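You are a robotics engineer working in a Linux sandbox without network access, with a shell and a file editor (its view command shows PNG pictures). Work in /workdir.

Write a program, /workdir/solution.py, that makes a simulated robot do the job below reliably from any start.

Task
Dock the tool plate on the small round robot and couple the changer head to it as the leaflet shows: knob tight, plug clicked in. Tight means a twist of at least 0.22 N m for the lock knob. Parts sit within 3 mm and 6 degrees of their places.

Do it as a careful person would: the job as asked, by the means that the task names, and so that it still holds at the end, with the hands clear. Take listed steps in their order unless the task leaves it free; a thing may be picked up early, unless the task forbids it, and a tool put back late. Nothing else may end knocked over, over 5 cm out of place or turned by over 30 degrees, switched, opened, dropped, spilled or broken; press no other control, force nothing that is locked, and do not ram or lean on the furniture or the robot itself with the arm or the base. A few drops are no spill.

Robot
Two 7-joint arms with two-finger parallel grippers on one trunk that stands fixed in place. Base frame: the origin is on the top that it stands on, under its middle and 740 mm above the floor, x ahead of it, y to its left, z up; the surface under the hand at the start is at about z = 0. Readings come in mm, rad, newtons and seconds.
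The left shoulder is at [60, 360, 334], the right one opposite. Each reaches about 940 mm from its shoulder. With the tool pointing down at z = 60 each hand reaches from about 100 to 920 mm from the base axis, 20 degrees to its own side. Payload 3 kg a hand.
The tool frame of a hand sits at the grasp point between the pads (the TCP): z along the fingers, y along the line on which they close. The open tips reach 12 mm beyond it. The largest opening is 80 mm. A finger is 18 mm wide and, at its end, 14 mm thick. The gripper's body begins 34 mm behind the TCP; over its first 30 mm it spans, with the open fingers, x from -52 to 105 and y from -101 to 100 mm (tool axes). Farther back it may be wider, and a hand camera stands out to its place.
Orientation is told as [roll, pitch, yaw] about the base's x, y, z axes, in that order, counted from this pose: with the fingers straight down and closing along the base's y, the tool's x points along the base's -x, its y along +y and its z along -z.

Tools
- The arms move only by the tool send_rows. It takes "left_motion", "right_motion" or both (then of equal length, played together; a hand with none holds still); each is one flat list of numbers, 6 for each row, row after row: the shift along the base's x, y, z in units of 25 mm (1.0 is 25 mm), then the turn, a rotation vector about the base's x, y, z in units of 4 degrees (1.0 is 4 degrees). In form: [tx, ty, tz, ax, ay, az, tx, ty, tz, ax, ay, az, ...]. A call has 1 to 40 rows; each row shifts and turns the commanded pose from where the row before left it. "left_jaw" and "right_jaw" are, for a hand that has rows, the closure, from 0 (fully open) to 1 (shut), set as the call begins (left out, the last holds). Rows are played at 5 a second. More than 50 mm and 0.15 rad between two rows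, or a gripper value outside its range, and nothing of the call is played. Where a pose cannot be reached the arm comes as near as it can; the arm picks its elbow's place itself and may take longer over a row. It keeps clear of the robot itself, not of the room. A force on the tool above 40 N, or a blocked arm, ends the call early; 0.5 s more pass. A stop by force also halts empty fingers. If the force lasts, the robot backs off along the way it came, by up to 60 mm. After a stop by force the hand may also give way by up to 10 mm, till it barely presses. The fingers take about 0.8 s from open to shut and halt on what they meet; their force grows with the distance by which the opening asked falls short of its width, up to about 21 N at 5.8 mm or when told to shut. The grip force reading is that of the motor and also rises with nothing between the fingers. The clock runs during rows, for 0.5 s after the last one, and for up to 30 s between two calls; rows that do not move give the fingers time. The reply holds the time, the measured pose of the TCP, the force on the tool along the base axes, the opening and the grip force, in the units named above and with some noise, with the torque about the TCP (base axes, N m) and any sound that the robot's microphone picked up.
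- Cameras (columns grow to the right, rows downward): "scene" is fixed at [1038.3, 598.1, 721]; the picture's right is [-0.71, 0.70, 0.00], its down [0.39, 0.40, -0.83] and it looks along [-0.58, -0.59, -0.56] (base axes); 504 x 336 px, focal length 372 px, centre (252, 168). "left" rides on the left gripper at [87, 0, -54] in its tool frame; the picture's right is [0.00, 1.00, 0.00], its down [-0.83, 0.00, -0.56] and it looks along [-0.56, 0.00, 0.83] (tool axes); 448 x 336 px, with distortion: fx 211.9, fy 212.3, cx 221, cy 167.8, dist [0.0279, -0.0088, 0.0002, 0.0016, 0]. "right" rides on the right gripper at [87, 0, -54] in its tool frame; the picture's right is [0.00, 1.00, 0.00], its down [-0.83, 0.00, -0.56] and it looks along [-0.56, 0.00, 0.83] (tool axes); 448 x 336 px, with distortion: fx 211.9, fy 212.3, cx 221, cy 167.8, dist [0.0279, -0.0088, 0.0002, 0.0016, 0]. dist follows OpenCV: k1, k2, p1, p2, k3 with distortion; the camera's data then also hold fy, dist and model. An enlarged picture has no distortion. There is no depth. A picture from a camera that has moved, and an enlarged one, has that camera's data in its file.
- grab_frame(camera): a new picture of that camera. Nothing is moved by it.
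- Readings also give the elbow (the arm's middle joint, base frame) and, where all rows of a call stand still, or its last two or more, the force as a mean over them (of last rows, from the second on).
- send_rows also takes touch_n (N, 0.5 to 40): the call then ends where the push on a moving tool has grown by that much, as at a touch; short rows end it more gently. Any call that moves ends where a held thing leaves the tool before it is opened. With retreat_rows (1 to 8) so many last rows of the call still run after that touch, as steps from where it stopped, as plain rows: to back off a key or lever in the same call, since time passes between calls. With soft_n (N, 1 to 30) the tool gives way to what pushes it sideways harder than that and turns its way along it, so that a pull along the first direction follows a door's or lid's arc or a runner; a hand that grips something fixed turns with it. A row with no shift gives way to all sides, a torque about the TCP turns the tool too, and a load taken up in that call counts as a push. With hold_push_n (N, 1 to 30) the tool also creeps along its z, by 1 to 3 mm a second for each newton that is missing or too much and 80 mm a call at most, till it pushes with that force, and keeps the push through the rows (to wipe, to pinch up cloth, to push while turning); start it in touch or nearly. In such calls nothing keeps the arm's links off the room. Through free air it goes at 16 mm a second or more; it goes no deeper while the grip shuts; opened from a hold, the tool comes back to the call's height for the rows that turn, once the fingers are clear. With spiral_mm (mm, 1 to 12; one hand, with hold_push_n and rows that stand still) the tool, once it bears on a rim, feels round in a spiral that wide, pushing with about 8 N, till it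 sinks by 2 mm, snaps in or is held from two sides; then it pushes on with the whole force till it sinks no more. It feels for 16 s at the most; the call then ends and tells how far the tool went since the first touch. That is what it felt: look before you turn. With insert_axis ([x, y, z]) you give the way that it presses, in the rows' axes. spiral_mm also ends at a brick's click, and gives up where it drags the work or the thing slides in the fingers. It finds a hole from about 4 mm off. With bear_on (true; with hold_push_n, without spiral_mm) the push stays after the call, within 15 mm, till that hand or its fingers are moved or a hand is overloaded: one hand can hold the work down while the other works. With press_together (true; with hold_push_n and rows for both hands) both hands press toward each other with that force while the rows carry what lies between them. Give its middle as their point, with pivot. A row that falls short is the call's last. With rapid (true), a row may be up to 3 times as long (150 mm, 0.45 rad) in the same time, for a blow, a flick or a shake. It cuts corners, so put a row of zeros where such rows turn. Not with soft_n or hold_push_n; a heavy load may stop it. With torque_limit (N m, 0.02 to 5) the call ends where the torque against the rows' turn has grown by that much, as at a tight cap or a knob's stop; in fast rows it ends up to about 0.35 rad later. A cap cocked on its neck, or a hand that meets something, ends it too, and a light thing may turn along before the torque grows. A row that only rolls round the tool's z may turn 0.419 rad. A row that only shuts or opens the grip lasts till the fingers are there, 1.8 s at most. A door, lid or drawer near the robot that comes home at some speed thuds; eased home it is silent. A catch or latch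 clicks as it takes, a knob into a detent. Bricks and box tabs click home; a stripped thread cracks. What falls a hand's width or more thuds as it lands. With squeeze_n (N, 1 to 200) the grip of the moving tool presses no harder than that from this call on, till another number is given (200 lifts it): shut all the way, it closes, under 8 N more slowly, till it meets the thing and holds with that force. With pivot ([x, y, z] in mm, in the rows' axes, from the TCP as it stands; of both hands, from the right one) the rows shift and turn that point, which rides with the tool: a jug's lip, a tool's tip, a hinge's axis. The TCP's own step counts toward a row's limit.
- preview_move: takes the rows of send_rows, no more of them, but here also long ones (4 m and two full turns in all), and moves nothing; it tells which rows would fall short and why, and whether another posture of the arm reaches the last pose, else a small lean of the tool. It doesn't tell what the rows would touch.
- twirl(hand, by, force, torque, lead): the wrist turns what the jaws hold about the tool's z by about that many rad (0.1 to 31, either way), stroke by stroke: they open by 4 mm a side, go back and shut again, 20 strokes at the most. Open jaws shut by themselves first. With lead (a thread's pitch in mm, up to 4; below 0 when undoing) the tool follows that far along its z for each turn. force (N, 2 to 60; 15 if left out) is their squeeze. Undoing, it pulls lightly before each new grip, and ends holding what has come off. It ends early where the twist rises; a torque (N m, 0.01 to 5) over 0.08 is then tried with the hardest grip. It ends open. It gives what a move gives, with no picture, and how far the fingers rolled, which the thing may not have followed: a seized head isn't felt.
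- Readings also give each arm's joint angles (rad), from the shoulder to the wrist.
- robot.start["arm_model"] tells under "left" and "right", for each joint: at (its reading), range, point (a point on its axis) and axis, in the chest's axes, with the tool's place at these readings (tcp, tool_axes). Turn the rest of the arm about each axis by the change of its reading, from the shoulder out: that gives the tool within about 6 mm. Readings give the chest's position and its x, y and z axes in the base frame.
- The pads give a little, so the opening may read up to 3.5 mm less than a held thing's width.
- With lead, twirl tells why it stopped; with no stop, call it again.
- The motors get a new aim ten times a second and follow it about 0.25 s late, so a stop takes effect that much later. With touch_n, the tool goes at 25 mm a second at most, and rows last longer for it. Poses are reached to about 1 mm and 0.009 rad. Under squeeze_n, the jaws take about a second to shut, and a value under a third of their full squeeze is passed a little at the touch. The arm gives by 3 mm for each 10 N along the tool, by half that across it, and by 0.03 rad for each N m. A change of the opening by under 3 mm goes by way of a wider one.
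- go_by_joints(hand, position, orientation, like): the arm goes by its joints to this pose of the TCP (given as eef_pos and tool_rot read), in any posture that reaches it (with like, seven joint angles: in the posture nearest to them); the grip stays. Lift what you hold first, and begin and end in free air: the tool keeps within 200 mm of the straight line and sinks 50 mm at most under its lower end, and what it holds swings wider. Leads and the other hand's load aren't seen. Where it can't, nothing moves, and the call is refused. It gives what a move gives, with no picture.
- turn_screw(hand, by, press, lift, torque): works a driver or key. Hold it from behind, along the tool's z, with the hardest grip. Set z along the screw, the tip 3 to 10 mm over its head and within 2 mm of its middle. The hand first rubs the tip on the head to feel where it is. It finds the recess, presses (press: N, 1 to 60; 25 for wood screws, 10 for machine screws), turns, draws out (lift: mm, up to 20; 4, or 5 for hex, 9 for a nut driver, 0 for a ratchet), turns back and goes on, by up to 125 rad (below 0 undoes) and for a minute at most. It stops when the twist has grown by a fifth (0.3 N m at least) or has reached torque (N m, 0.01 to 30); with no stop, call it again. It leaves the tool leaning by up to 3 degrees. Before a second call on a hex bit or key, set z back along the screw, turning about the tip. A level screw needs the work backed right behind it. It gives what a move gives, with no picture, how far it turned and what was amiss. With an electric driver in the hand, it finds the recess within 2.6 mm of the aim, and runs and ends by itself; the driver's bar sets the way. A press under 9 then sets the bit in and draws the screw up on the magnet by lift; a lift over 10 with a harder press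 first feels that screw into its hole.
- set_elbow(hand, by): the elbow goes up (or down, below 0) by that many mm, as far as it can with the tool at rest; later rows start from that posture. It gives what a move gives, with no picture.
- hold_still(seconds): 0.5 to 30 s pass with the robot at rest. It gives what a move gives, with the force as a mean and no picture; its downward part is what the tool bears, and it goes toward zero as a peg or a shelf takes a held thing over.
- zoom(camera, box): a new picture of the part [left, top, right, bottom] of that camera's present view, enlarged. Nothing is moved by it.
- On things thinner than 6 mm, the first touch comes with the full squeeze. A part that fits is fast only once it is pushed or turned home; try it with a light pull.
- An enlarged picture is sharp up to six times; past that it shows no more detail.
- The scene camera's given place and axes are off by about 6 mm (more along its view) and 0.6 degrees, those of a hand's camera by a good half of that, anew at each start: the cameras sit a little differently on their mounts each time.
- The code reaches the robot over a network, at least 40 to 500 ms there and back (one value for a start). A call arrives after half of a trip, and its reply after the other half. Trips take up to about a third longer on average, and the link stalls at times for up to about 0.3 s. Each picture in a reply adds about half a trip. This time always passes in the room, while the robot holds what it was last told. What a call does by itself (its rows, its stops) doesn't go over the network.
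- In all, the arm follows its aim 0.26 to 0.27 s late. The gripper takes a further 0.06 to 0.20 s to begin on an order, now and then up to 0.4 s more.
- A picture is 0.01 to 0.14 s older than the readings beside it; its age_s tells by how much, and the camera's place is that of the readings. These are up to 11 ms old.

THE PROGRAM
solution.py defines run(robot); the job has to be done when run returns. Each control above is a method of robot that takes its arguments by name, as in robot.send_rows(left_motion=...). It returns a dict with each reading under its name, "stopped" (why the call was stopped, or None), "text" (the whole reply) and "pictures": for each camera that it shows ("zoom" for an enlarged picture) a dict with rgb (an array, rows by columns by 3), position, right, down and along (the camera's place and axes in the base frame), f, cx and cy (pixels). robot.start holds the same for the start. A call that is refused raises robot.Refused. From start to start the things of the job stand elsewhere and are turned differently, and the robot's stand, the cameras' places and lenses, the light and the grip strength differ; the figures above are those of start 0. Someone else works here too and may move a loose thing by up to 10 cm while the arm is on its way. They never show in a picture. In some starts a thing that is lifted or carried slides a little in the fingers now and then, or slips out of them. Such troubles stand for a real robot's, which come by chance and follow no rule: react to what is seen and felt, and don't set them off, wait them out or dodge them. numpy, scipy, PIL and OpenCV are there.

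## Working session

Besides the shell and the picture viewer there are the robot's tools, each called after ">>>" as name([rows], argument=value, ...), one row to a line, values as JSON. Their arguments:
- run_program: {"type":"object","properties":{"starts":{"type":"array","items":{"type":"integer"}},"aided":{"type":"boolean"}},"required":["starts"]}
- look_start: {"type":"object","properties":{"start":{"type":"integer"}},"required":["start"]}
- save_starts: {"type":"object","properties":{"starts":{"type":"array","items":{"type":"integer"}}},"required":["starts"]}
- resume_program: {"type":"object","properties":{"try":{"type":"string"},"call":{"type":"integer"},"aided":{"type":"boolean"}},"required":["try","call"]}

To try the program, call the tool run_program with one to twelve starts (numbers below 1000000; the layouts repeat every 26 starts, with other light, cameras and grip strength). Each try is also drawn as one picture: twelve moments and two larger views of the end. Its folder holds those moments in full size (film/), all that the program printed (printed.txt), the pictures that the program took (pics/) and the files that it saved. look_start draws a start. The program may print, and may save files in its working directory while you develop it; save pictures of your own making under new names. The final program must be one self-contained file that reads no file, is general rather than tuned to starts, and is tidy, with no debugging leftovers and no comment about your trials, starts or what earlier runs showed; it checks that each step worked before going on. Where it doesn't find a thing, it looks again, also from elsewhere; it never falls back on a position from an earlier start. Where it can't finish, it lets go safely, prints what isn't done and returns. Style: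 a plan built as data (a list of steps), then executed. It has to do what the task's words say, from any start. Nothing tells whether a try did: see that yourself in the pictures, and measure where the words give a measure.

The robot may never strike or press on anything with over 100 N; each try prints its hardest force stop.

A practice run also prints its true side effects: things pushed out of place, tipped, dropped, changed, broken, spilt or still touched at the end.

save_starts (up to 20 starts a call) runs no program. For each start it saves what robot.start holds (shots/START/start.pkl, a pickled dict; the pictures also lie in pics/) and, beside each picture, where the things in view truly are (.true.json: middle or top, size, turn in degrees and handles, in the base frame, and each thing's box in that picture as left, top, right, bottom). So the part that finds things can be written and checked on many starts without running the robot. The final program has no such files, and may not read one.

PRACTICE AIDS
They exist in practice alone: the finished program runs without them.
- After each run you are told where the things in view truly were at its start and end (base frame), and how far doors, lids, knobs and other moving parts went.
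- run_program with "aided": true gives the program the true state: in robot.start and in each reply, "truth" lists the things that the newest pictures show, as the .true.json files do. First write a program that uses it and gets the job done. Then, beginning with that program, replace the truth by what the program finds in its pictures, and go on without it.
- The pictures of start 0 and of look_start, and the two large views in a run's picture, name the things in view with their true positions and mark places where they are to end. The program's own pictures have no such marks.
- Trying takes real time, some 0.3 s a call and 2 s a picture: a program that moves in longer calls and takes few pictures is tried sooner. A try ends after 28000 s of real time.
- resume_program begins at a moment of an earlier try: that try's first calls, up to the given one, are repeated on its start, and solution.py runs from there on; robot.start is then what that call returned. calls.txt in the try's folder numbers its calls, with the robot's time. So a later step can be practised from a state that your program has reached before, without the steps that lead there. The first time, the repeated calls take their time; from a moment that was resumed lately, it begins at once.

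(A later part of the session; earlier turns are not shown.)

```bash
cd /workdir; cat src/5_plan.py
```

```text
# ------------------------------------------------------------------------------------ planning

@dataclass(frozen=True)
class Grip:
    """A way to hold a part: its width there, and how far above its foot the fingertips end.

    `across` is the part's axis along which the fingers close, unless they close on something round.
    A rough grip on a fallen part, perhaps at some skew, serves only to move the part to where there is more room.
    """
    width: float
    tips: float
    across: int = None
    cost: float = 0
    rough: bool = False
    skew: float = 0

    @property
    def opening(self):
        return self.width + 20


GRIPS = {
    "blue post": [Grip(20, 16), Grip(10, 38.5, cost=25)],
    "orange post": [Grip(20, 16), Grip(7, 38.5, cost=25)],
    "plate": [Grip(8, 24), Grip(54, 9.5, across=1, cost=15)],
    "pin": [Grip(12, 15.5)],
    "head": [Grip(54, 4, across=1), Grip(26, 13, across=2)],
    "knob": [Grip(35, 3)],
    "plug": [Grip(18, 15)],
}
SET_DOWN_TIPS = {"plate": tipped([0, 25, -25, 48, -48]), "head": tipped([0], [90]) + tipped([90, -90, 180]),
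                 "knob": tipped([0, 20, 35, 50, 90, 110, 180])}
YAWS = np.arange(0, 360, 15)
PITCH_TIERS = ((0,), (15, -15, 25, -25), (5, -5, 10, -10, 30, -30, 36, -36, 43, 50))
TUMBLING_PITCHES = (-25, 50)
FINGER_TIP = np.array([9, 0, 12])
HOVER = 55
DETOUR = 90
ROUGH_COST = 140
FAILURE_COST = 50
OVERHANG = 15
LINK_GAP = 20
ARM_GAP = 35


@dataclass(order=True)
class Choice:
    """A hand state for an arm, with what goes with it."""
    cost: float
    arm: Arm = field(compare=False)
    state: np.ndarray = field(compare=False)
    opening: float = field(default=None, compare=False)
    grip: Grip = field(default=None, compare=False)
    direct: bool = field(default=True, compare=False)
    shift: np.ndarray = field(default=None, compare=False)
    slack: np.ndarray = field(default=None, compare=False)


def ranked(costs, arm, states, **details):
    return sorted(Choice(cost, arm, state, **details) for cost, state in zip(costs, states) if np.isfinite(cost))


def raised(states, height):
    return np.asarray(states, float) + [0, 0, height, 0, 0]


def in_hand(part, tool):
    """The part as it lies in the tool's frame. A round part is spun about its axis to face the fingers."""
    held = inverse(tool) @ part.pose
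    if part.name in ROUND_PARTS:
        across = unit(np.cross((0, 1, 0) if abs(held[1, 2]) < 0.98 else UP, held[:3, 2]))
        held[:3, :2] = np.c_[across, np.cross(held[:3, 2], across)]
    return part.at(held)


def gripped(part, tool, grip):
    """As in_hand, once the fingers have drawn the part to their middle and squared it with their pads."""
    held = in_hand(part, tool)
    spot = moved(held.pose, grip.tips * UP)
    skew = 0 if grip.rough or grip.across == 2 else np.degrees(np.arcsin(held.pose[1, 2]))
    hinge = unit(np.cross((0, 1, 0), held.pose[:3, 2]))
    return held.at(nudge(np.r_[spot * (1, 0, 1), skew * hinge]) @ pose(-spot) @ held.pose)


def lean(held):
    """The angle between a held part's axis and the hand's."""
    return angle_between(held.pose[:3, 2], -UP)


def grips_on(part):
    """The grips in which the fingers close level. A fallen part may also be gripped roughly."""
    steep_axis = 1 if abs(part.pose[2, 1]) > 0.6 else 2
    grips = [grip for grip in GRIPS[part.name] if grip.across != steep_axis]
    if part.name in ROUND_PARTS and not upright(part):
        return grips[:1] + [Grip(np.ptp(part.shape.corners @ pose(roll=skew)[:3, 1]), part.shape.middle[2], skew=skew,
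                                 cost=ROUGH_COST, rough=True) for skew in range(-75, 91, 15)]
    if tilt_of(part) > 50 and part.name == "head" and not on_end(part):
        return grips + [replace(grips[0], cost=ROUGH_COST, rough=True)]
    return grips


def grasp_states(part, grip, pitches):
    """Hand states from which the fingers close on a part, and nothing else of the hand touches it.

    For a fallen part, they are pitched so that the hand can turn it back, or stand the head on its flat end.
    """
    axis, heights = part.pose[:3, 2], part.skin[:, 2]
    facing = heading(axis) + grip.skew if grip.across is None else heading(part.pose[:3, grip.across]) + 90
    yaws = YAWS if grip.across is None and abs(axis[2]) > 0.95 else (facing, facing + 180)
    states = np.array([[0, 0, 0, yaw, pitch] for yaw in yaws for pitch in pitches], float)
    if on_end(part):
        states[:, 4] += 90 * np.sign(np.cos(np.radians(states[:, 3] - heading(axis))))
    turns = tool_poses(states)[:, :3, :3]
    along, down = (np.abs(vector @ turns) @ FINGER_TIP for vector in (axis, UP))
    if grip.rough or grip.across == 2:
        states[:, :3] = np.r_[part.middle[:2], max(part.middle[2], heights.max() - FINGER_TIP[2])]
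    else:
        states[:, :3] = moved(part.pose, (grip.tips + along)[:, None] * UP)
    states[:, 2] = np.maximum(states[:, 2], heights.min() + down + 2)
    usable = hand_shape(round(grip.opening)).distance((part.skin - states[:, None, :3]) @ turns).min(1) > 2
    if grip.rough:
        aside = direction(facing) * min(np.ptp(part.skin @ direction(facing)) / 2 - 4, 11)
        return np.vstack([states[usable] + np.r_[side * aside, 0, 0] for side in (0, 1, -1)])
    if part.name == "head" and (grip.across == 2 or axis[2] < -0.5):
        return states[usable & (turns[:, :, 2] @ part.pose[:3, 0] > 0.4)]
    if axis[2] < -0.95:
        return states[usable & np.isin(states[:, 4], TUMBLING_PITCHES)]
    return states[usable & (turns[:, :, 2] @ axis < 0.02) & (turns[:, 2, 2] < -0.2)]


class World:
    """What stands where, and which hand states and paths keep clear of it."""

    def __init__(self, arms):
        self.arms, self.things, self.failures = arms, {}, []
        self.fixtures = [Thing("mast", pose())] + [Thing("arm base", pose(arm.shoulder * (1, 1, 0))) for arm in arms]
        self.table = self.known_free = np.zeros((0, 2))
        self.note_free(np.vstack([arm.silhouette() for arm in arms] + [thing.skin for thing in self.fixtures]))

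    def others(self, *skip):
        return [thing for key, thing in self.things.items() if key not in skip] + self.fixtures

    def skins(self, *skip):
        return np.vstack([thing.skin for thing in self.others(*skip)])

    def note_free(self, points):
        """No wall stands between points that lie inside the room."""
        self.known_free = hull_of(self.known_free, points[:, :2])

    def beyond(self, points, *areas):
        """How far points lie outside the outline of some areas."""
        sides = ConvexHull(np.vstack(areas)).equations
        return (points[..., :2] @ sides[:, :2].T + sides[:, 2]).max(-1)

    def overhang(self, balls):
        """How far postures reach past the table's edge, where a wall may stand."""
        return np.maximum((self.beyond(balls, self.table, self.known_free) + BALL_RADII).max(1), 0)

    @staticmethod
    def link_gaps(arm, balls, points):
        """For each posture, how far the forearm stays from points other than those of its own base."""
        foreign = KDTree(points[length(points[:, :2] - arm.shoulder[:2]) > 190], balanced_tree=False)
        return (foreign.query(balls[:, FOREARM], distance_upper_bound=130)[0] - BALL_RADII[FOREARM]).min(1)

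    def rate(self, arm, states, opening, skip=(), held=None, margin=2.5, most_overhang=np.inf):
        """A cost for each hand state: infinite if out of reach or closer to something than the margin."""
        joints, reached = arm.solve(states)
        slack = np.minimum(joints - arm.limits[:, 0], arm.limits[:, 1] - joints) - [0, 0, 0, 0.04, 0, 0, 0.06]
        slack = np.c_[slack, joints[:, 3] - 0.5]
        balls, tools, hand = arm.balls(joints), tool_poses(states), hand_shape(round(opening))
        overhang = self.overhang(balls)
        other_shoulder = (length(balls - arm.shoulder * (1, -1, 1)) - BALL_RADII).min(1)
        cost = 30 * np.maximum(0.35 - slack, 0).sum(1) + 0.4 * overhang + 0.004 * np.maximum(190 - other_shoulder, 0) ** 2
        cost[~reached | (slack.min(1) < 0.03) | (overhang > most_overhang)] = np.inf
        points = self.skins(*skip)
        link_gaps, margins = self.link_gaps(arm, balls, points), np.broadcast_to(margin, len(states))
        for i in np.flatnonzero(np.isfinite(cost)):
            back, tool = inverse(tools[i]), tools[i]
            near = moved(back, points[length(points - moved(tool, (0, 0, -60))) < 175])
            gap = min(hand.distance(near).min(initial=50), link_gaps[i],
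                      (hand.distance(moved(back, balls[i, UPPER_ARM])) - BALL_RADII[UPPER_ARM]).min())
            if held is not None:
                gap = min(gap, held.distance(near).min(initial=50), moved(tool, held.skin)[:, 2].min())
            floor = moved(tool, hand.corners)[:, 2].min()
            cost[i] += np.inf if gap < margins[i] or floor < 1.2 else 0.03 * max(25 - gap, 0) ** 2
        return cost

    def rate_descent(self, arm, states, opening, skip=(), margin=2.5):
        """As rate, for states that are entered from straight above. Those like one that failed cost more."""
        cost = self.rate(arm, states, opening, skip, margin=margin)
        usable = np.isfinite(cost)
        if usable.any():
            cost[usable] += 0.5 * self.rate(arm, raised(states[usable], HOVER), opening, skip)
        for failure in self.failures:
            alike = (np.abs(states - failure.state) < (20, 20, 20, 35, 8)).all(1)
            cost += FAILURE_COST * alike * (failure.arm is arm)
        return cost

    def effort(self, arm, states, active):
        """A small cost for the way to these states, for waking the other arm, and for crowding it."""
        change, crossing = states - arm.state, np.maximum(-np.sign(arm.shoulder[1]) * states[:, 1], 0)
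        return 0.004 * length(change[:, :3]) + 0.012 * np.abs(change[:, 3]) + 8 * (arm is not active) + 0.07 * crossing

    def hidden_share(self, points, state, skip=()):
        """The share of some points that other things hide from the camera."""
        eye = (tool_poses(state)[0] @ CAMERA_IN_TOOL)[:3, 3]
        return np.any([thing.hides(points, eye) for thing in self.others(*skip)], axis=0).mean()

    def placings(self, arm, key, held, grip, seat, margin=2.5):
        """Ways to put a held part at a pose, the cheapest first."""
        tools = [seat @ pose(yaw=yaw) @ inverse(held.pose) for yaw in (YAWS if held.name in ROUND_PARTS else [0])]
        states = [state_of(tool) for tool in tools if abs(tool[2, 1]) < 0.15 and tool[2, 2] < -0.3]
        if not states:
            return []
        states = arm.unwound(states)
        off_centre = np.abs(states[:, 3] - arm.azimuth(states) - arm.roll_sign * np.degrees(arm.limits[6].mean()))
        return ranked(self.rate_descent(arm, states, grip.width + 12, [key], margin) + 0.015 * off_centre, arm, states)

    def grasps(self, key, seat, active, most_lean=90):
        """Ways to grip a part, counting what it then costs to seat it or to set it down in between."""
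        part, choices, endings = self.things[key], [], {}
        spots = part.skin[::len(part.skin) // 20 + 1]
        for pitches in PITCH_TIERS:
            for grip, arm in itertools.product(grips_on(part), self.arms):
                states = arm.unwound(grasp_states(part, grip, pitches))
                if not len(states) or (choices and min(choices).cost < grip.cost + 15):
                    continue
                cost = self.rate_descent(arm, states, grip.opening, [key]) + grip.cost
                cost += self.effort(arm, states, active) + 0.45 * np.abs(states[:, 4]) * upright(part)
                if grip.rough:
                    cost += 0.5 * length(states[:, :2] - part.middle[:2])
                    choices += ranked(cost, arm, states, opening=grip.opening, grip=grip, direct=False)[:3]
                    continue
                for choice in ranked(cost, arm, states, opening=grip.opening, grip=grip)[:12]:
                    held = gripped(part, tool_poses(choice.state)[0], grip)
                    kind = (arm.side, grip, *(held.pose[:3, :3].round(1).ravel() + 0.0))
                    if kind not in endings:
                        placings = self.placings(arm, key, held, grip, seat) if lean(held) < most_lean else []
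                        endings[kind] = placings[0].cost if placings else np.inf
                    choice.direct = endings[kind] < DETOUR
                    choice.cost += 0.1 * lean(held) + min(endings[kind], DETOUR)
                    choice.cost += sum(20 * self.hidden_share(spots, raised(choice.state, z), [key]) for z in (0, HOVER))
                    choices.append(choice)
            if choices and min(choices).cost < 30:
                break
        return sorted(choices)

    def free_places(self, arm, key):
        """Poses on the open table at which an arm could set a part down: the most upright first, then the roomiest.

        The plate and the knob right themselves from a tilt.
        """
        part, centre = self.things[key], self.things["round robot"].pose[:3, 3] * (1, 1, 0)
        places = np.array([centre + radius * direction(yaw) for radius in (230, 290, 350, 410) for yaw in YAWS])
        places = places[length(places - arm.shoulder * (1, 1, 0)) < 820]
        room = np.minimum(KDTree(self.skins(key)[:, :2]).query(places[:, :2])[0], -self.beyond(places, self.table))
        awkward = np.min([np.abs(length(places - each.shoulder * (1, 1, 0)) - 520) for each in self.arms], axis=0)
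        order = np.argsort(0.05 * length(places - part.pose[:3, 3]) + 0.1 * awkward - np.minimum(room, 130))
        places = [places[i] for i in order if room[i] > min(part.shape.radius + 25, 100)][:8]
        tips = tipped([0]) if upright(part) else SET_DOWN_TIPS.get(part.name, tipped([0, 90]))
        return [pose(place) @ rest for tip in tips for place in places
                for rest in rest_poses(part.name, [tip])[::10 if tip[2, 2] > 0.99 else 5]]

    def with_thing(self, key, thing):
        """A copy of the world in which one thing stands elsewhere."""
        world = copy.copy(self)
        world.things = {**self.things, key: thing}
        return world

    def slides(self, key, seat, active):
        """For each way to slide a part: its direction, and the distances after which it can be gripped, with costs."""
        part, points = self.things[key], self.skins(key)
        for forward in (direction(heading(part.pose[:3, 0]) + turn) for turn in (90, -90, 180, 0)):
            ends = []
            for distance in (35, 55, 80, 110, 140):
                there = part.at(pose(distance * forward) @ part.pose)
                if there.distance(points).min() < min(12, part.distance(points).min() - 2) or not self.bears(there):
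                    break
                grasps = self.with_thing(key, there).grasps(key, seat, active)
                ends += [(grasp.cost + 0.1 * distance, distance) for grasp in grasps[:1]]
            yield forward, sorted(ends)[:3]

    def pushes(self, key, seat, active):
        """Ways to push a flat part, low down and with shut fingers, till it can be gripped."""
        part, choices, opening = self.things[key], [], 0.1
        level = part.skin[:, 2].min() + 3
        for forward, ends in self.slides(key, seat, active):
            behind = part.middle + ((part.skin[part.skin[:, 2] > level] - part.middle) @ forward).min() * forward
            for arm, gap in itertools.product(self.arms if ends else (), (17, 23, 30)):
                states = arm.unwound([[*(behind - gap * forward), heading(forward) + yaw, pitch]
                                      for yaw in (0, 90, 180, 270) for pitch in range(-28, 50, 7)])
                states[:, 2] = level + np.abs(tool_poses(states)[:, 2, :3]) @ FINGER_TIP
                cost = self.rate_descent(arm, states, opening) + self.effort(arm, states, active) + 0.2 * np.abs(states[:, 4])
                states, cost = states[np.isfinite(cost)], cost[np.isfinite(cost)]
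                for end_cost, distance in ends if len(states) else ():
                    shift = (distance + gap - 14) * forward
                    way_cost = np.max([self.rate_descent(arm, states + np.r_[share * shift, 0, 0], opening, [key])
                                       for share in (0.33, 0.67, 1)], axis=0)
                    choices += ranked(cost + way_cost + end_cost, arm, states, opening=opening, shift=shift,
                                      slack=(gap - 12) * forward)
        return sorted(choices)

    def bears(self, thing):
        """Whether a thing is well inside the edge of the table, or of the round robot if it is up there."""
        if thing.skin[:, 2].min() > 50:
            return length((thing.skin - self.things["round robot"].middle)[:, :2]).max() < 105
        return self.beyond(thing.skin, self.table).max() < -30

    def viewpoints(self, arms, active, target, distance, skip=(), yaws=YAWS[::2], pitches=(0, -15, 20)):
        """Hand states from which the camera sees a point unhindered, above and beside the fingers."""
        choices, spots = [], target + circle(25, 8, 6)
        for arm in arms:
            states = np.array([[0, 0, 0, yaw, pitch] for yaw in yaws for pitch in pitches], float)
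            cameras = tool_poses(states) @ CAMERA_IN_TOOL
            states[:, :3] = target - distance * cameras[:, :3, :3] @ unit(np.array([0, -0.25, 1])) - cameras[:, :3, 3]
            states = arm.unwound(states)
            cost = self.rate(arm, states, 80, margin=20, most_overhang=OVERHANG)
            for choice in ranked(cost + self.effort(arm, states, active) + 0.15 * np.abs(states[:, 4]), arm, states):
                choice.cost += 60 * self.hidden_share(spots, choice.state, skip)
                choices.append(choice)
        return sorted(choices)

    def routes(self, arm, goal, opening, skip=(), held=None):
        """Clear paths to a state, one state for each row. Tight or winding ones only if there are no others."""
        start, goal, found = arm.commanded, np.array(goal, float), []
        most_overhang = self.overhang(arm.postures([start, goal])).max() + OVERHANG

        def costs(states, margin=9):
            from_ends = np.minimum(length(states[:, :2] - start[:2]), length(states[:, :2] - goal[:2]))
            return self.rate(arm, states, opening, skip, held, np.minimum(1 + from_ends / 3, margin), most_overhang)

        for paths, margin in ((self.plain_paths(arm, start, goal), 22), (self.plain_paths(arm, start, goal), 9),
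                              (self.winding_paths(start, goal, costs), 9)):
            for path in paths:
                states = spaced(path, 35 if held or margin < 22 else 45)[1:]
                cost = costs(states, margin)
                if np.isfinite(cost).all():
                    found.append((cost.max() + 0.3 * len(states), states))
                    if cost.max() < max(cost[0], cost[-1]) + 4 or len(found) > 5:
                        break
            if found:
                break
        return [states for _, states in sorted(found, key=lambda pair: pair[0])]

    def plain_paths(self, arm, start, goal):
        """Straight there, or up, across and down."""
        yield [start, goal]
        for height, eased in itertools.product((max(start[2], goal[2]), 170, 240, 320, 410), (False, True)):
            if height >= max(start[2], goal[2]) - (60 if height > 400 else 0):
                ends = [self.eased(arm, state) if eased else state.copy() for state in (start, goal)]
                ends[0][2] = ends[1][2] = height
                yield [start, *ends, goal]
                yield [start, *self.arc(arm, *ends), goal]

    @staticmethod
    def winding_paths(start, goal, costs):
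        """The shortest clear path through a web of states picked at random, if there is one."""
        chance = np.random.default_rng(0)
        scatter = chance.normal(size=(900, 5)) * chance.uniform(0.2, 1.5, (900, 1)) * (90, 90, 130, 40, 15)
        scatter[:, 2] = np.abs(scatter[:, 2])
        nodes = np.vstack([start, goal, start + chance.uniform(-0.4, 1.4, (900, 1)).clip(0, 1) * (goal - start) + scatter])
        cost = np.r_[0, 0, costs(nodes[2:])]
        nodes, cost = nodes[np.isfinite(cost)], cost[np.isfinite(cost)]
        links = length((nodes[:, None] - nodes) / (35, 35, 35, 12, 7)) ** 1.3 * (20 + cost[:, None] + cost)
        for _ in range(40):
            before, chain = dijkstra(links, indices=1, return_predecessors=True)[1], [0]
            while before[chain[-1]] >= 0:
                chain.append(before[chain[-1]])
            if chain[-1] != 1:
                return
            legs = [spaced(nodes[[a, b]], 35)[1:] for a, b in zip(chain, chain[1:])]
            blocked = np.repeat(np.arange(len(legs)), [len(leg) for leg in legs])[np.isinf(costs(np.vstack(legs)))]
            if not len(blocked):
                yield nodes[chain]
                return
            for leg in blocked:
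                links[chain[leg], chain[leg + 1]] = links[chain[leg + 1], chain[leg]] = 0

    def other(self, arm):
        return self.arms[arm is self.arms[0]]

    def rows_on_course(self, arm, states):
        """How many rows of a path the arm can play before its elbow strays far, or toward something."""
        planned, actual, points = arm.solve(states)[0], arm.track(states), self.skins()

        def clearances(joints):
            balls = arm.balls(joints)
            return np.c_[self.link_gaps(arm, balls, points), self.gap_between(balls, self.other(arm).posture),
                         OVERHANG + LINK_GAP - self.overhang(balls)]

        astray = (clearances(actual) < np.minimum(clearances(planned) - 3, LINK_GAP)).any(1)
        return np.r_[astray | (np.abs(actual - planned)[:, 2] > 0.6), True].argmax()

    @staticmethod
    def eased(arm, state):
        """A state in the same direction from the shoulder, at a comfortable reach."""
        reach = np.clip(length(state[:2] - arm.shoulder[:2]), 390, 660)
        return np.r_[(arm.shoulder + reach * direction(arm.azimuth(state)))[:2], state[2:4], 0]

    @staticmethod
    def arc(arm, start, end):
        """States from one to another, swinging round the shoulder."""
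        polar = [np.r_[length(state[:2] - arm.shoulder[:2]), arm.azimuth(state), state[2:]] for state in (start, end)]
        return [np.r_[(arm.shoulder + each[0] * direction(each[1]))[:2], each[2:]] for each in np.linspace(*polar, 5)]

    @staticmethod
    def gap_between(first_balls, second_balls):
        """For each posture of the first arm, its least distance from any posture of the second."""
        others, radii = second_balls.reshape(-1, 3), np.tile(BALL_RADII, len(second_balls))
        return np.array([((cdist(balls, others) - radii).min(1) - BALL_RADII).min() for balls in first_balls])

    def parkings(self, arm, needed, wanted, least_gap):
        """States in which an idle arm leaves room for postures that the other one needs, and may want later."""
        states = np.array([[*(arm.shoulder + reach * direction(azimuth))[:2], z, azimuth + twist, 0]
                           for reach in (290, 380, 480, 580) for azimuth in range(-90, 91, 10) for z in (330, 470)
                           for twist in (0, 90, -90)])
        balls = arm.postures(states)
        gap = self.gap_between(balls, needed)
        states, balls, gap = (values[gap > least_gap] for values in (states, balls, gap))
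        if not len(states):
            return []
        cost = self.rate(arm, states, arm.opening, margin=25, most_overhang=OVERHANG) + self.effort(arm, states, arm)
        cost += 0.15 * np.maximum(130 - gap, 0) + 0.5 * np.maximum(40 - gap, 0)
        cost += 0.15 * np.maximum(130 - self.gap_between(balls, wanted), 0)
        return ranked(cost, arm, states)
```

```bash
cd /workdir; sed -n 1,345p src/6_job.py
```

```text
# ----------------------------------------------------------------------------------------- job

@dataclass(frozen=True)
class Step:
    """Bring a part to its seat on a base.

    `seat` is where its foot ends up, `depth` how far it sinks to get there, and `proud` how far
    above the seat it comes to rest before it is screwed or pressed home.
    """
    action: str
    part: str
    base: str
    seat: tuple
    depth: float
    proud: float = 0


PLAN = [
    Step("set_in", "blue post", "round robot", (-38, 0, 88), 12),
    Step("set_in", "orange post", "round robot", (38, 0, 88), 12),
    Step("set_in", "plate", "round robot", (0, 0, 124), 13),
    Step("set_in", "pin 1", "plate", (*PIN_HOLES[0], 4), 12),
    Step("set_in", "pin 2", "plate", (*PIN_HOLES[1], 4), 12),
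    Step("set_in", "head", "plate", (0, 0, 16), 38),
    Step("screw_on", "knob", "head", (0, 0, 26), 12, proud=8),
    Step("click_in", "plug", "head", (64, 0, 16), 10, proud=4),
]
SEARCH_ORDER = ("holder", "plate", "head", "knob", "plug", "blue post", "orange post", "pin 1", "pin 2")
ATTEMPTS = 12
TRIES_PER_GRIP = 2
SURE = 0.5
THREAD_PITCH = 1.25
SNUG_TWIST, LEAST_TWIST, AIMED_TWIST = 0.15, 0.26, 0.35
HOLD_DOWN = 8


def kind_of(key):
    return key.rstrip(" 12")


class Job:
    """Carries out the plan, checking each step by touch and by eye."""

    def __init__(self, robot):
        readings = dict(robot.start)
        self.arms = [Arm(robot, side, readings) for side in ("left", "right")]
        self.scene = Camera(robot, "scene")
        self.world = World(self.arms)
        self.things = self.world.things
        self.held = self.held_key = self.grip = None
        self.last_seen, self.mirages, self.on_thread, self.setbacks = {}, [], False, 0

    # Getting about.

    def travel(self, arm, goal, opening=None, onward=None):
        """Take a clear path to a state, from which another can be reached. False if there is none."""
        held = self.held if arm is self.arm else None
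        for states in self.world.routes(arm, goal, opening or arm.opening, [self.held_key], held)[:2]:
            last_leg = np.zeros((0, 5)) if onward is None else spaced([goal, onward], 30)[1:]
            whole = np.vstack([states, last_leg])
            self.make_room(arm, whole)
            if arm.can_play(whole):
                self.arm = arm
                if not self.follow(arm, states, opening):
                    raise Trouble("the arm fell short of its goal")
                if len(last_leg) and self.world.rows_on_course(arm, last_leg) < len(last_leg):
                    arm.square_up()
                return True
        return False

    def follow(self, arm, states, opening=None):
        """Play a path, bringing the elbow back whenever it strays. False if the arm falls short."""
        while len(states):
            count = self.world.rows_on_course(arm, states)
            if count < min(3, len(states)):
                arm.square_up()
                count = max(self.world.rows_on_course(arm, states), 2)
            risky = self.world.overhang(arm.postures(states[:count])) > 2 * OVERHANG
            count = np.r_[risky != risky[0], True].argmax()
            self.checked(arm.play(states[:count], opening, **({"touch_n": 10} if risky[0] else {})))
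            if length(arm.state[:3] - states[count - 1, :3]) > 10:
                return False
            states = states[count:]
        self.world.note_free(arm.silhouette(OVERHANG + 5))
        return True

    def visit(self, viewpoints):
        """Go to the best viewpoint that can be got to. False if there is none."""
        return any(self.travel(choice.arm, choice.state, 80) for choice in viewpoints[:6])

    def approach(self, choices, height):
        """Go to some height above the best choice that can be got to, and return it. The others count as failures."""
        for choice in choices[:8]:
            self.world.failures.append(choice)
            if self.travel(choice.arm, raised(choice.state, height), choice.opening, choice.state):
                return self.world.failures.pop()
        return None

    def make_room(self, arm, states):
        """Take the other arm, as far as can be, clear of these states and of the way on to the work."""
        over_work = arm.unwound([[*self.centre[:2], 220, yaw, 0] for yaw in (0, 90, 180, 270)])
        onward = np.linspace(np.r_[states[-1, :2], 240, states[-1, 3:]], over_work[0], 5)
        idle, needed, wanted = self.world.other(arm), arm.postures(states), arm.postures([*onward, *over_work])
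        gap, later_gap = (self.world.gap_between(idle.posture, balls)[0] for balls in (needed, wanted))
        if min(gap, later_gap) < ARM_GAP and not self.park(idle, needed, wanted, ARM_GAP) and gap < ARM_GAP - 15:
            self.park(idle, needed, wanted, gap + 12)

    def park(self, arm, needed, wanted, least_gap):
        """Take an empty hand out of the way of some postures of the other arm. False if there is no way out."""
        standing = self.world.other(arm).posture
        passing_gap = min(least_gap, self.world.gap_between(arm.posture, standing)[0] - 15)
        for choice in self.world.parkings(arm, needed, wanted, least_gap)[:6]:
            for route in self.world.routes(arm, choice.state, arm.opening, [self.held_key]):
                if self.world.gap_between(arm.postures(route), standing).min() > passing_gap and arm.can_play(route):
                    self.follow(arm, route)
                    if self.world.gap_between(arm.posture, needed)[0] < ARM_GAP:
                        arm.square_up()
                    return True
        return False

    def holds(self):
        return abs(self.arm.opening - self.grip.width) < 4.5

    def checked(self, reply):
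        if self.held and not self.holds():
            raise Trouble(f"the {self.held_key} has left the fingers")
        if reply["stopped"]:
            raise Trouble(reply["stopped"])

    def rise(self):
        self.checked(self.arm.shift(HOVER * UP, 20))

    # Looking.

    def overviews(self):
        """Wide pictures: from where the cameras are, then from each hand as it turns round higher up."""
        yield [self.scene.take(), *(arm.look() for arm in self.arms)]
        for arm, turn in itertools.product(self.arms, (-140, -70, 0, 70, 140)):
            start = arm.commanded
            goal = arm.unwound([*start[:2], 400, arm.azimuth(start) + turn, 0])
            self.checked(arm.play(spaced([start, np.r_[goal[:3], start[3:]], goal], 30)[1:], touch_n=10))
            yield [arm.look()]

    def find_work(self):
        """Note where the round robot stands, with more doubt of a place that failed. Returns the pictures."""
        failed = self.centre if self.things else np.full(3, np.inf)
        self.things.clear()
        overviews, drums = [], []
        for views in self.overviews():
            overviews += views
            for drum in itertools.chain(*map(find_drums, views)):
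                drum.score -= 0.3 * (length(drum.pose[:3, 3] - failed) < 60)
                drums.append(drum)
            if any(drum.score > SURE for drum in drums):
                break
        if not drums:
            raise Trouble("the round robot is not to be seen")
        self.things["round robot"] = max(drums, key=by_score)
        return overviews

    def prepare(self):
        """Find the round robot, survey the table round it, and tune both hand cameras on its rings."""
        overviews = self.find_work()
        self.world.note_free(overviews[0].eye[None])
        for view in overviews:
            self.note_table(view)
        self.arm = min(self.arms, key=lambda arm: abs(length(self.centre - arm.shoulder * (1, 1, 0)) - 500))
        views = [view for azimuth in self.compass(4) for view in self.survey(azimuth)]
        self.note_leaflet(overviews + views)
        for arm in (self.arm, self.world.other(self.arm)):
            self.calibrate(arm)
        self.note_leaflet(overviews[1:] + views, self.things.get("leaflet"))
        for key in SEARCH_ORDER:
            self.things.update({key: part for part in self.sightings(key, views)[:1] if part.score > SURE})

    @property
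    def centre(self):
        return self.things["round robot"].pose[:3, 3] * (1, 1, 0)

    def compass(self, count):
        """Directions all round, in an order that the wrist can follow without unwinding."""
        azimuths = [self.arm.unwound([*self.centre, 360 * i / count, 0])[3] for i in range(count)]
        return sorted(azimuths, key=lambda yaw: yaw * np.sign(np.mean(azimuths) - self.arm.state[3] + 1e-6))

    def panorama(self, viewpoints):
        """Two pictures side by side from the best of some viewpoints."""
        if not self.visit(viewpoints):
            return []
        views = [self.arm.look_at_pixel((column, 0), 1.75) for column in (0, self.arm.camera.size[0])]
        for view in views:
            self.note_table(view)
        return views

    def survey(self, azimuth, radius=270, distance=480):
        """Pictures of the table, looking outward from the round robot."""
        return self.panorama(self.world.viewpoints(self.arms, self.arm, self.centre + radius * direction(azimuth), distance,
                                                   yaws=azimuth + np.array([0, -20, 20]), pitches=(0, 12, -12)))

    def note_table(self, view):
        """Widen the known table by what a picture shows of it, less the doubt that grows with distance."""
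        for border in table_region(view):
            points = view.at_height(border[::4, 0], 0)
            doubt = 5 + 0.012 * length(points - view.eye) ** 2 / view.eye[2]
            points += doubt[:, None] * unit(self.centre - points)
            self.world.table = hull_of(self.world.table, points[doubt < 60, :2])

    def note_leaflet(self, views, known=None):
        others = self.world.others("leaflet")
        leaflet = known or find_leaflet(views, self.centre, others)
        if leaflet:
            self.things["leaflet"] = refine(leaflet, views, [10, 10, 0, 0, 0, 3], others, reaches=(6, 3))

    def calibrate(self, arm):
        """Look at the rings from several sides to learn how the camera sits on the hand."""
        known, top = self.things["round robot"], self.centre + 100 * UP
        for distance in (300, 380, 250):
            if self.visit(self.world.viewpoints([arm], arm, top, distance, ["round robot"])):
                views = [arm.look(top, 150)]
                found = find_rings(self.centre, views[0])
                if found:
                    break
        else:
            raise Trouble("the round robot's rings are not to be seen")
        top = moved(found.pose, 100 * UP)
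        for azimuth, distance, pitch in zip(self.compass(4), (150, 210, 150, 210), (0, 20, 20, 0)):
            if self.visit(self.world.viewpoints([arm], arm, top, distance, yaws=azimuth + np.array([0, -25, 25]),
                                                pitches=(pitch, pitch - 15))):
                views.append(arm.look(top, 65))
        found = tune_camera(found, views)
        if found.score < SURE:
            raise Trouble("the camera could not be tuned on the rings")
        if known.name == "drum":
            self.things["round robot"] = found
        else:
            arm.set_bias(known.pose[:3, 3] - found.pose[:3, 3])

    def sightings(self, key, views, may_lie=False, guess=None):
        """Where these pictures may show a part, the likeliest first. Places where a grip found nothing count less."""
        others = self.world.others(key)
        found = [thing for view in views for thing in search(kind_of(key), view, others, may_lie)]
        found += [judged(guess, view, others) for view in views if guess]
        for thing in found:
            thing.score -= 0.15 * sum(length(thing.middle - place) < 15 for place in self.mirages)
        return best_first(found)

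    def forget(self, key):
        if key in self.things:
            self.last_seen[key] = self.things.pop(key).middle

    def dismiss(self, key):
        """Forget a part, and trust sightings at that place less."""
        self.mirages.append(self.things[key].middle)
        self.forget(key)

    def outlooks(self, key):
        """Pictures from more and more places: where the part was last seen, then all round."""
        if key in self.last_seen:
            for distance, yaws in ((320, YAWS[::2]), (400, self.arm.state[3] + np.array([120, 150, 180, 210, 240]))):
                yield self.panorama(self.world.viewpoints(self.arms, self.arm, self.last_seen[key] * (1, 1, 0), distance,
                                                          ["round robot"], yaws))
        for count, radius, distance in ((4, 200, 480), (7, 170, 340), (7, 430, 400)):
            for azimuth in self.compass(count):
                if self.world.beyond(self.centre + radius * direction(azimuth), self.world.table) < 0:
                    yield self.survey(azimuth, radius, distance)

    def guesses(self, step):
        """Where a missing part may be: in its seat if it was lost there, else where pictures suggest."""
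        seat = self.seat_of(step) @ pose(step.proud * UP)
        if step.part in self.last_seen and length((self.last_seen[step.part] - seat[:3, 3])[:2]) < 15:
            yield Thing(kind_of(step.part), seat)
        tried = []
        for views in self.outlooks(step.part):
            for guess in self.sightings(step.part, views, may_lie=True):
                if guess.score > 0.33 and all(length(guess.middle - place) > 20 for place in tried):
                    tried.append(guess.middle)
                    yield guess

    def inspect(self, key, guess):
        """Take a close look at where a part may be, and note how it rests there. False if it is not there."""
        world = self.world.with_thing(key, guess)
        if not self.visit(world.viewpoints(self.arms, self.arm, guess.middle, 200, [key])):
            return False
        view = self.arm.look(guess.middle, min(guess.shape.radius, 70) + 30)
        found = [part for part in self.sightings(key, [view], True, guess) if part.score > SURE]
        for part in found[:1]:
            if part.name == "pin" and on_edge(part):
                part = tip_ahead(refound(part, view, 5, world.others(key)), view)
            self.things[key] = part
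        return bool(found)

    def find(self, step):
        """Make sure that a part's place is known."""
        if step.part not in self.things and not any(self.inspect(step.part, guess) for guess in self.guesses(step)):
            self.mirages.clear()
            raise DeadEnd(f"the {step.part} is not to be seen")

    def look_again(self, key):
        """Measure a loose part from close by, unless it is hidden. One that has gone is forgotten."""
        part, others = self.things[key], self.world.others(key)
        view = self.arm.look(part.middle, min(part.shape.radius, 70) + 22)
        if visible_share(part, view, others) > 0.3:
            part = self.things[key] = refound(part, view, 14, others)
            reverse = refound(end_for_end(part), view, 5, others) if on_edge(part) else part
            if reverse.score > max(part.score + 0.08, SURE):
                self.things[key] = reverse
                raise Trouble(f"the {key} lies the other way round")
            if part.score < 0.45:
                self.dismiss(key)
                raise Trouble(f"the {key} is not where it was")
        return part

    def look_in_hand(self):
        """Measure how the held part lies in the fingers. Returns the picture."""
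        tool = self.arm.tool
        part = self.held.at(tool @ self.held.pose)
        view = self.arm.look(part.middle, min(part.shape.radius, 40) + 18)
        view.hand.shape = hand_shape(round(max(self.arm.opening, self.grip.width + 1)), False)
        part = fit_in_hand(part, view, tool)
        if part.score < 0.25:
            raise Trouble(f"the {self.held_key} cannot be made out in the fingers")
        self.held = in_hand(part, tool)
        return view

    # Picking up and setting down.

    def seat_of(self, step):
        return self.things[step.base].pose @ pose(step.seat)

    def grasps(self, step, world):
        """A part that is to be screwed on has to be in line with the hand."""
        return world.grasps(step.part, self.seat_of(step), self.arm, 3 if step.action == "screw_on" else 90)

    def fetch(self, step):
        """Get the part into a grip from which it can be seated."""
        for turn in range(6):
            self.find(step)
            choices = self.grasps(step, self.world)
            choice = self.approach(choices, HOVER)
            if choice:
                self.pick(step.part, choice)
                if choice.direct:
                    return
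                self.set_down(step)
            elif not choices or turn > 1:
```

```bash
cd /workdir; sed -n 346,660p src/6_job.py
```

```text
                self.push_clear(step)
        raise Trouble(f"no good grip on the {step.part}")

    def pick(self, key, choice):
        arm, planned = self.arm, self.things[key]

        def grasp_on(part):
            state = state_of(part.pose @ inverse(planned.pose) @ tool_poses(choice.state)[0])
            return np.r_[state[:3], choice.state[3] + wrapped(state[3] - choice.state[3]), choice.state[4]]

        state = grasp_on(self.look_again(key))
        self.world.failures.append(choice)
        if not np.isfinite(self.world.rate(arm, state[None], choice.grip.opening, [key], margin=1.2)[0]):
            raise Trouble(f"the {key} stands too close to something for this grip")
        arm.settle(raised(state, HOVER - 8), 1.2)
        self.checked(arm.glide(state, 5, touch_n=6))
        part = self.look_again(key)
        state = grasp_on(part)
        if length(state[:2] - arm.state[:2]) > 7:
            raise Trouble(f"the {key} has moved")
        arm.settle(state, 0.7)
        arm.set_opening(0)
        grip = replace(choice.grip, width=max(arm.opening, 8)) if choice.grip.rough else choice.grip
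        if abs(arm.opening - grip.width) > 4:
            arm.set_opening(grip.opening)
            self.dismiss(key)
            raise Trouble(f"the fingers did not close on the {key}")
        self.world.failures.pop()
        self.held, self.held_key, self.grip, self.setbacks = gripped(part, arm.tool, grip), key, grip, 0
        self.rise()

    def bring(self, seat, height):
        """Carry the held part to that height above a pose. Returns the hand state for the pose itself, if any."""
        choice = self.approach(self.world.placings(self.arm, self.held_key, self.held, self.grip, seat, 0.3), height)
        return choice.state if choice else None

    def state_for(self, seat, like):
        """The hand state, near a given one, that puts the held part at a pose."""
        held, tool = self.held.pose, tool_poses(like)[0]
        seat = tool @ in_hand(self.held.at(seat), tool).pose
        state = state_of(seat @ inverse(held))
        state[3] = like[3] + wrapped(state[3] - like[3])
        state[:3] += seat[:3, 3] - (tool_poses(state)[0] @ held)[:3, 3]
        return state

    def foot_height(self):
        return (self.arm.tool @ self.held.pose)[2, 3]

    def let_go(self, at=None):
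        self.things[self.held_key] = self.held.at(self.arm.tool @ self.held.pose if at is None else at)
        self.held = self.held_key = None
        self.arm.set_opening(min(self.grip.width + 12, 80))
        self.rise()

    def put_at(self, place):
        """Set the held part down on the table at a pose. False if that cannot be reached."""
        state = self.bring(place, 30)
        if state is None:
            return False
        unsteady = 0.1 < abs(place[2, 2]) < 0.99
        key, measurable = self.held_key, not (self.grip.rough or unsteady) and self.setbacks < TRIES_PER_GRIP
        if measurable:
            self.look_in_hand()
            state = self.state_for(place, state)
        self.arm.glide(raised(state, -4), 2, touch_n=3)
        self.let_go(place)
        if not measurable:
            self.forget(key)
        return True

    def set_down(self, step):
        """Put the held part on a free spot of the table, where it can be gripped better."""
        key, fallbacks = self.held_key, []
        for place in self.world.free_places(self.arm, key):
            if len(fallbacks) >= 32:
                break
            there = self.held.at(place)
            for placing in self.world.placings(self.arm, key, self.held, self.grip, place, 0.3)[:1]:
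                for later in self.grasps(step, self.world.with_thing(key, there))[:1]:
                    if placing.cost < FAILURE_COST and later.direct and self.put_at(place):
                        return
                    fallbacks.append(replace(there, score=-placing.cost - later.cost - 2 * tilt_of(there)))
        if not any(self.put_at(there.pose) for there in best_first(fallbacks)[:6]):
            raise DeadEnd(f"no place to set the {key} down")

    def push_clear(self, step):
        """Push a part that cannot be gripped where it lies."""
        key, part = step.part, self.things[step.part]
        pushable = part.name not in ROUND_PARTS or (part.name == "knob" and not on_edge(part))
        choice = self.approach(self.world.pushes(key, self.seat_of(step), self.arm), HOVER) if pushable else None
        if choice is None:
            self.dismiss(key)
            raise Trouble(f"the {key} is out of reach")
        self.world.failures.append(choice)
        self.checked(self.arm.glide(choice.state, 5, touch_n=6))
        self.arm.shift(choice.shift, 4, touch_n=15)
        self.things[key] = part.at(pose((self.arm.state[:3] - choice.state[:3] - choice.slack) * (1, 1, 0)) @ part.pose)
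        self.arm.shift(-4 * unit(choice.shift), 4)
        self.rise()
        if not self.inspect(key, self.things[key]):
            self.forget(key)

    # Seating.

    def line_up(self, step):
        """Bring the part just above its seat. Returns the hand state that would seat it."""
        if self.held and self.setbacks >= TRIES_PER_GRIP:
            self.set_down(step)
        if not self.held:
            self.fetch(step)
        state = self.bring(self.seat_of(step), step.depth + 22)
        if state is None:
            self.set_down(step)
            raise Trouble(f"the {step.part} has to be gripped anew")
        self.checked(self.arm.glide(raised(state, step.depth + 11), 8, touch_n=5))
        view = self.look_in_hand()
        self.adjust(step.base, view, [self.held.at(self.arm.tool @ self.held.pose)])
        state = self.state_for(self.seat_of(step), state)
        self.checked(self.arm.glide(raised(state, step.depth + 4), 8, touch_n=5))
        self.arm.settle(raised(state, step.depth + 4))
        return state

    def adjust(self, key, view, hiding=()):
        """Correct a seated thing's place by a picture, if that shows it well."""
        others = [*self.world.others(key, self.held_key), *hiding]
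        thing = self.things[key]
        if len(outline(thing, view, others)[0]) > 45:
            found = refine(thing, [view], [0.7, 0.7, 0, 0, 0, 0.4], others, reaches=(5, 3, 2))
            if found.score > SURE:
                self.things[key] = found

    def lower(self, step, state, force):
        """Lower the part till it comes to rest, feeling for the hole if need be."""
        arm, level = self.arm, self.seat_of(step)[2, 3] + step.proud
        arm.clicked = False
        arm.shift((state[2] + step.proud - 4 - arm.state[2]) * UP, 2, touch_n=force)
        if self.foot_height() > level + 1.6:
            arm.play([arm.commanded] * 3, hold_push_n=12, spiral_mm=3, insert_axis=[0, 0, -1])
        if not self.holds():
            raise Trouble(f"the {step.part} has left the fingers")
        if self.foot_height() > level + 1.6 and not arm.clicked:
            raise Trouble(f"the {step.part} stops {self.foot_height() - level:.0f} mm short")

    def release(self, state):
        """Take all force off a seated part, and leave it."""
        self.arm.ease_off()
        self.arm.settle(np.r_[state[:2], self.arm.state[2], state[3:]], 0.6)
        self.let_go()

    def set_in(self, step):
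        state = self.line_up(step)
        self.lower(step, state, 8)
        self.release(state)
        self.confirm(step)

    def screw_on(self, step):
        """Start the knob on the stud and turn it till the twist is reached with the knob down on the head."""
        if not self.on_thread:
            self.lower(step, self.line_up(step), 4)
            self.things[step.part], self.held, self.held_key = self.held.at(self.seat_of(step)), None, None
            self.on_thread = True
        else:
            self.return_to_knob(step)
        arm, axis = self.arm, self.seat_of(step)[:3, 3] + (GRIPS["knob"][0].tips + FINGER_TIP[2]) * UP
        for _ in range(5):
            reply = arm.call("twirl", hand=arm.side, by=25, lead=THREAD_PITCH, torque=SNUG_TWIST)
            arm.trust_readings(1.0)
            arm.settle(np.r_[axis[:2], axis[2] + 2, arm.easy_yaw(), 0], 0.8)
            if reply["stopped"]:
                break
        twist, excess = self.tighten(), self.feel_top(self.things[step.part])
        if twist < LEAST_TWIST or abs(excess) > 1.8:
            self.on_thread = -3 < excess < step.proud - 2.5
            if not self.on_thread:
                self.forget(step.part)
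            raise Trouble(f"the knob bore {twist:.2f} N m, and its top is {excess:.1f} mm above its place")
        print(f"knob: tightened with {twist:.2f} N m")

    def tighten(self):
        """Turn the knob slowly, pressing down so that the plate stays on its posts. Returns the twist that it bore."""
        arm, grip, twists = self.arm, GRIPS["knob"][0], [0.0, 0.0]
        arm.set_opening(0)
        if abs(arm.opening - grip.width) < 4:
            arm.shift(-GIVE_PER_NEWTON * HOLD_DOWN * UP, 1.2)
            while len(twists) < 16 and np.mean(twists[-2:]) < AIMED_TWIST:
                self.checked(arm.play([arm.commanded - [0, 0, 0, 1.5, 0]] * 3))
                twists.append(arm.readings[arm.side + "_ft_torque"][2])
        arm.set_opening(grip.opening)
        arm.trust_readings(1.0)
        return np.convolve(twists, [0.5, 0.5], "valid").max()

    def return_to_knob(self, step):
        choices = [choice for choice in self.grasps(step, self.world) if choice.state[4] == 0]
        choice = self.approach(choices, HOVER)
        if choice is None:
            raise Trouble("the knob is out of reach")
        self.checked(self.arm.glide(raised(choice.state, 3), 5, touch_n=6))

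    def feel_top(self, part):
        """How much higher than expected the lowest edge of the shut fingers finds a part's top."""
        arm, state = self.arm, self.arm.commanded
        turn = tool_poses(state)[0, :3, :3]
        tip = FINGER_TIP * (np.clip(-10 * turn[2, 0], -0.9, 0.9), 0, 1)
        state[:3] = np.r_[part.middle[:2], part.skin[:, 2].max()] - turn @ tip
        self.checked(arm.glide(raised(state, 18), 10))
        arm.set_opening(1)
        arm.glide(raised(state, -6), 1.5, touch_n=3)
        excess = arm.state[2] - state[2]
        self.rise()
        return excess

    def click_in(self, step):
        """Press the plug home, a little harder each time, till it is heard to click."""
        state = self.line_up(step)
        self.lower(step, state, 6)
        for force in (15, 22, 30):
            if not self.arm.clicked:
                self.arm.glide(raised(state, -GIVE_PER_NEWTON * force - 0.5), 1, touch_n=force)
        self.release(state)
        self.confirm(step)

    def sees_seated(self, step):
        """Whether a picture from here shows a part in its seat. Its place is noted in any case."""
        key, seat = step.part, self.seat_of(step)
        part, others = Thing(kind_of(key), seat), self.world.others(key)
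        view = self.arm.look(part.middle, min(part.shape.radius, 60) + 15)
        slack = [1.5, 1.5, 0, 0, 0, 0 if part.name in ROUND_PARTS else 1.5]
        found = refound(part, view, 2, others, slack)
        seen = found.score > 0.36 and length(found.pose[:2, 3] - seat[:2, 3]) < 3
        self.things[key] = found if seen else part
        return seen

    def confirm(self, step):
        """Check that a part sits in its seat: a round one by its click or its height, a flat one by eye."""
        key, seated = step.part, self.sees_seated(step)
        part = self.things[key]
        if part.name in ROUND_PARTS:
            seated = (step.action == "click_in" and self.arm.clicked) or abs(self.feel_top(part)) < 2.5
        else:
            for turn in (90, -90):
                yaws = self.arm.state[3] + turn + np.array([0, -30, 30, 180])
                if not seated and self.visit(self.world.viewpoints([self.arm], self.arm, part.middle, 190, [key], yaws)):
                    seated = self.sees_seated(step)
        if not seated:
            self.forget(key)
            raise Trouble(f"the {key} does not sit in its place")

    # The whole job.

    def recover(self):
        """After trouble: note a part that has left the fingers, and get the hand up and clear."""
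        arm = self.arm
        self.setbacks += 1
        if self.held and not self.holds():
            self.things[self.held_key] = self.held.at(arm.tool @ self.held.pose)
            self.forget(self.held_key)
            self.held = self.held_key = None
            self.world.failures.clear()
        cramped = not np.isfinite(self.world.rate(arm, arm.state[None], arm.opening, [self.held_key], self.held, 20)[0])
        if cramped or arm.state[2] < 65:
            arm.shift(HOVER * UP, 10, touch_n=15)

    def attempt(self, label, action, *arguments, tries=ATTEMPTS):
        """Do something, recovering from trouble and trying again. False if it never works."""
        self.world.failures.clear()
        spent = 0
        while spent < tries:
            try:
                if spent:
                    self.recover()
                action(*arguments)
                return True
            except Trouble as trouble:
                print(f"{label}: {trouble}")
                spent += trouble.weight
        return False

    def lay_aside(self):
        """Put a part that is still held on a free spot of the table."""
        self.recover()
        if self.held and not any(self.put_at(place) for place in self.world.free_places(self.arm, self.held_key)[:12]):
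            raise DeadEnd(f"no place to set the {self.held_key} down")

    def stand_back(self):
        """Lower and let go of whatever is still held, and take the hand away from the work."""
        if self.held:
            self.arm.shift(-self.arm.state[2] * UP, 5, touch_n=4)
            self.let_go()
        standing = self.world.other(self.arm).posture
        if "round robot" in self.things and not self.park(self.arm, standing, standing, ARM_GAP):
            self.rise()


def run(robot):
    job, remaining = Job(robot), list(PLAN)
    try:
        if job.attempt("survey", job.prepare, tries=3):
            while remaining and job.attempt(remaining[0].part, getattr(job, remaining[0].action), remaining[0]):
                print(f"{remaining.pop(0).part}: done")
    finally:
        job.attempt("hands free", job.lay_aside, tries=3)
        job.attempt("hands clear", job.stand_back, tries=2)
        print("Not done: " + ", ".join(step.part for step in remaining) if remaining else "The job is done.")
```

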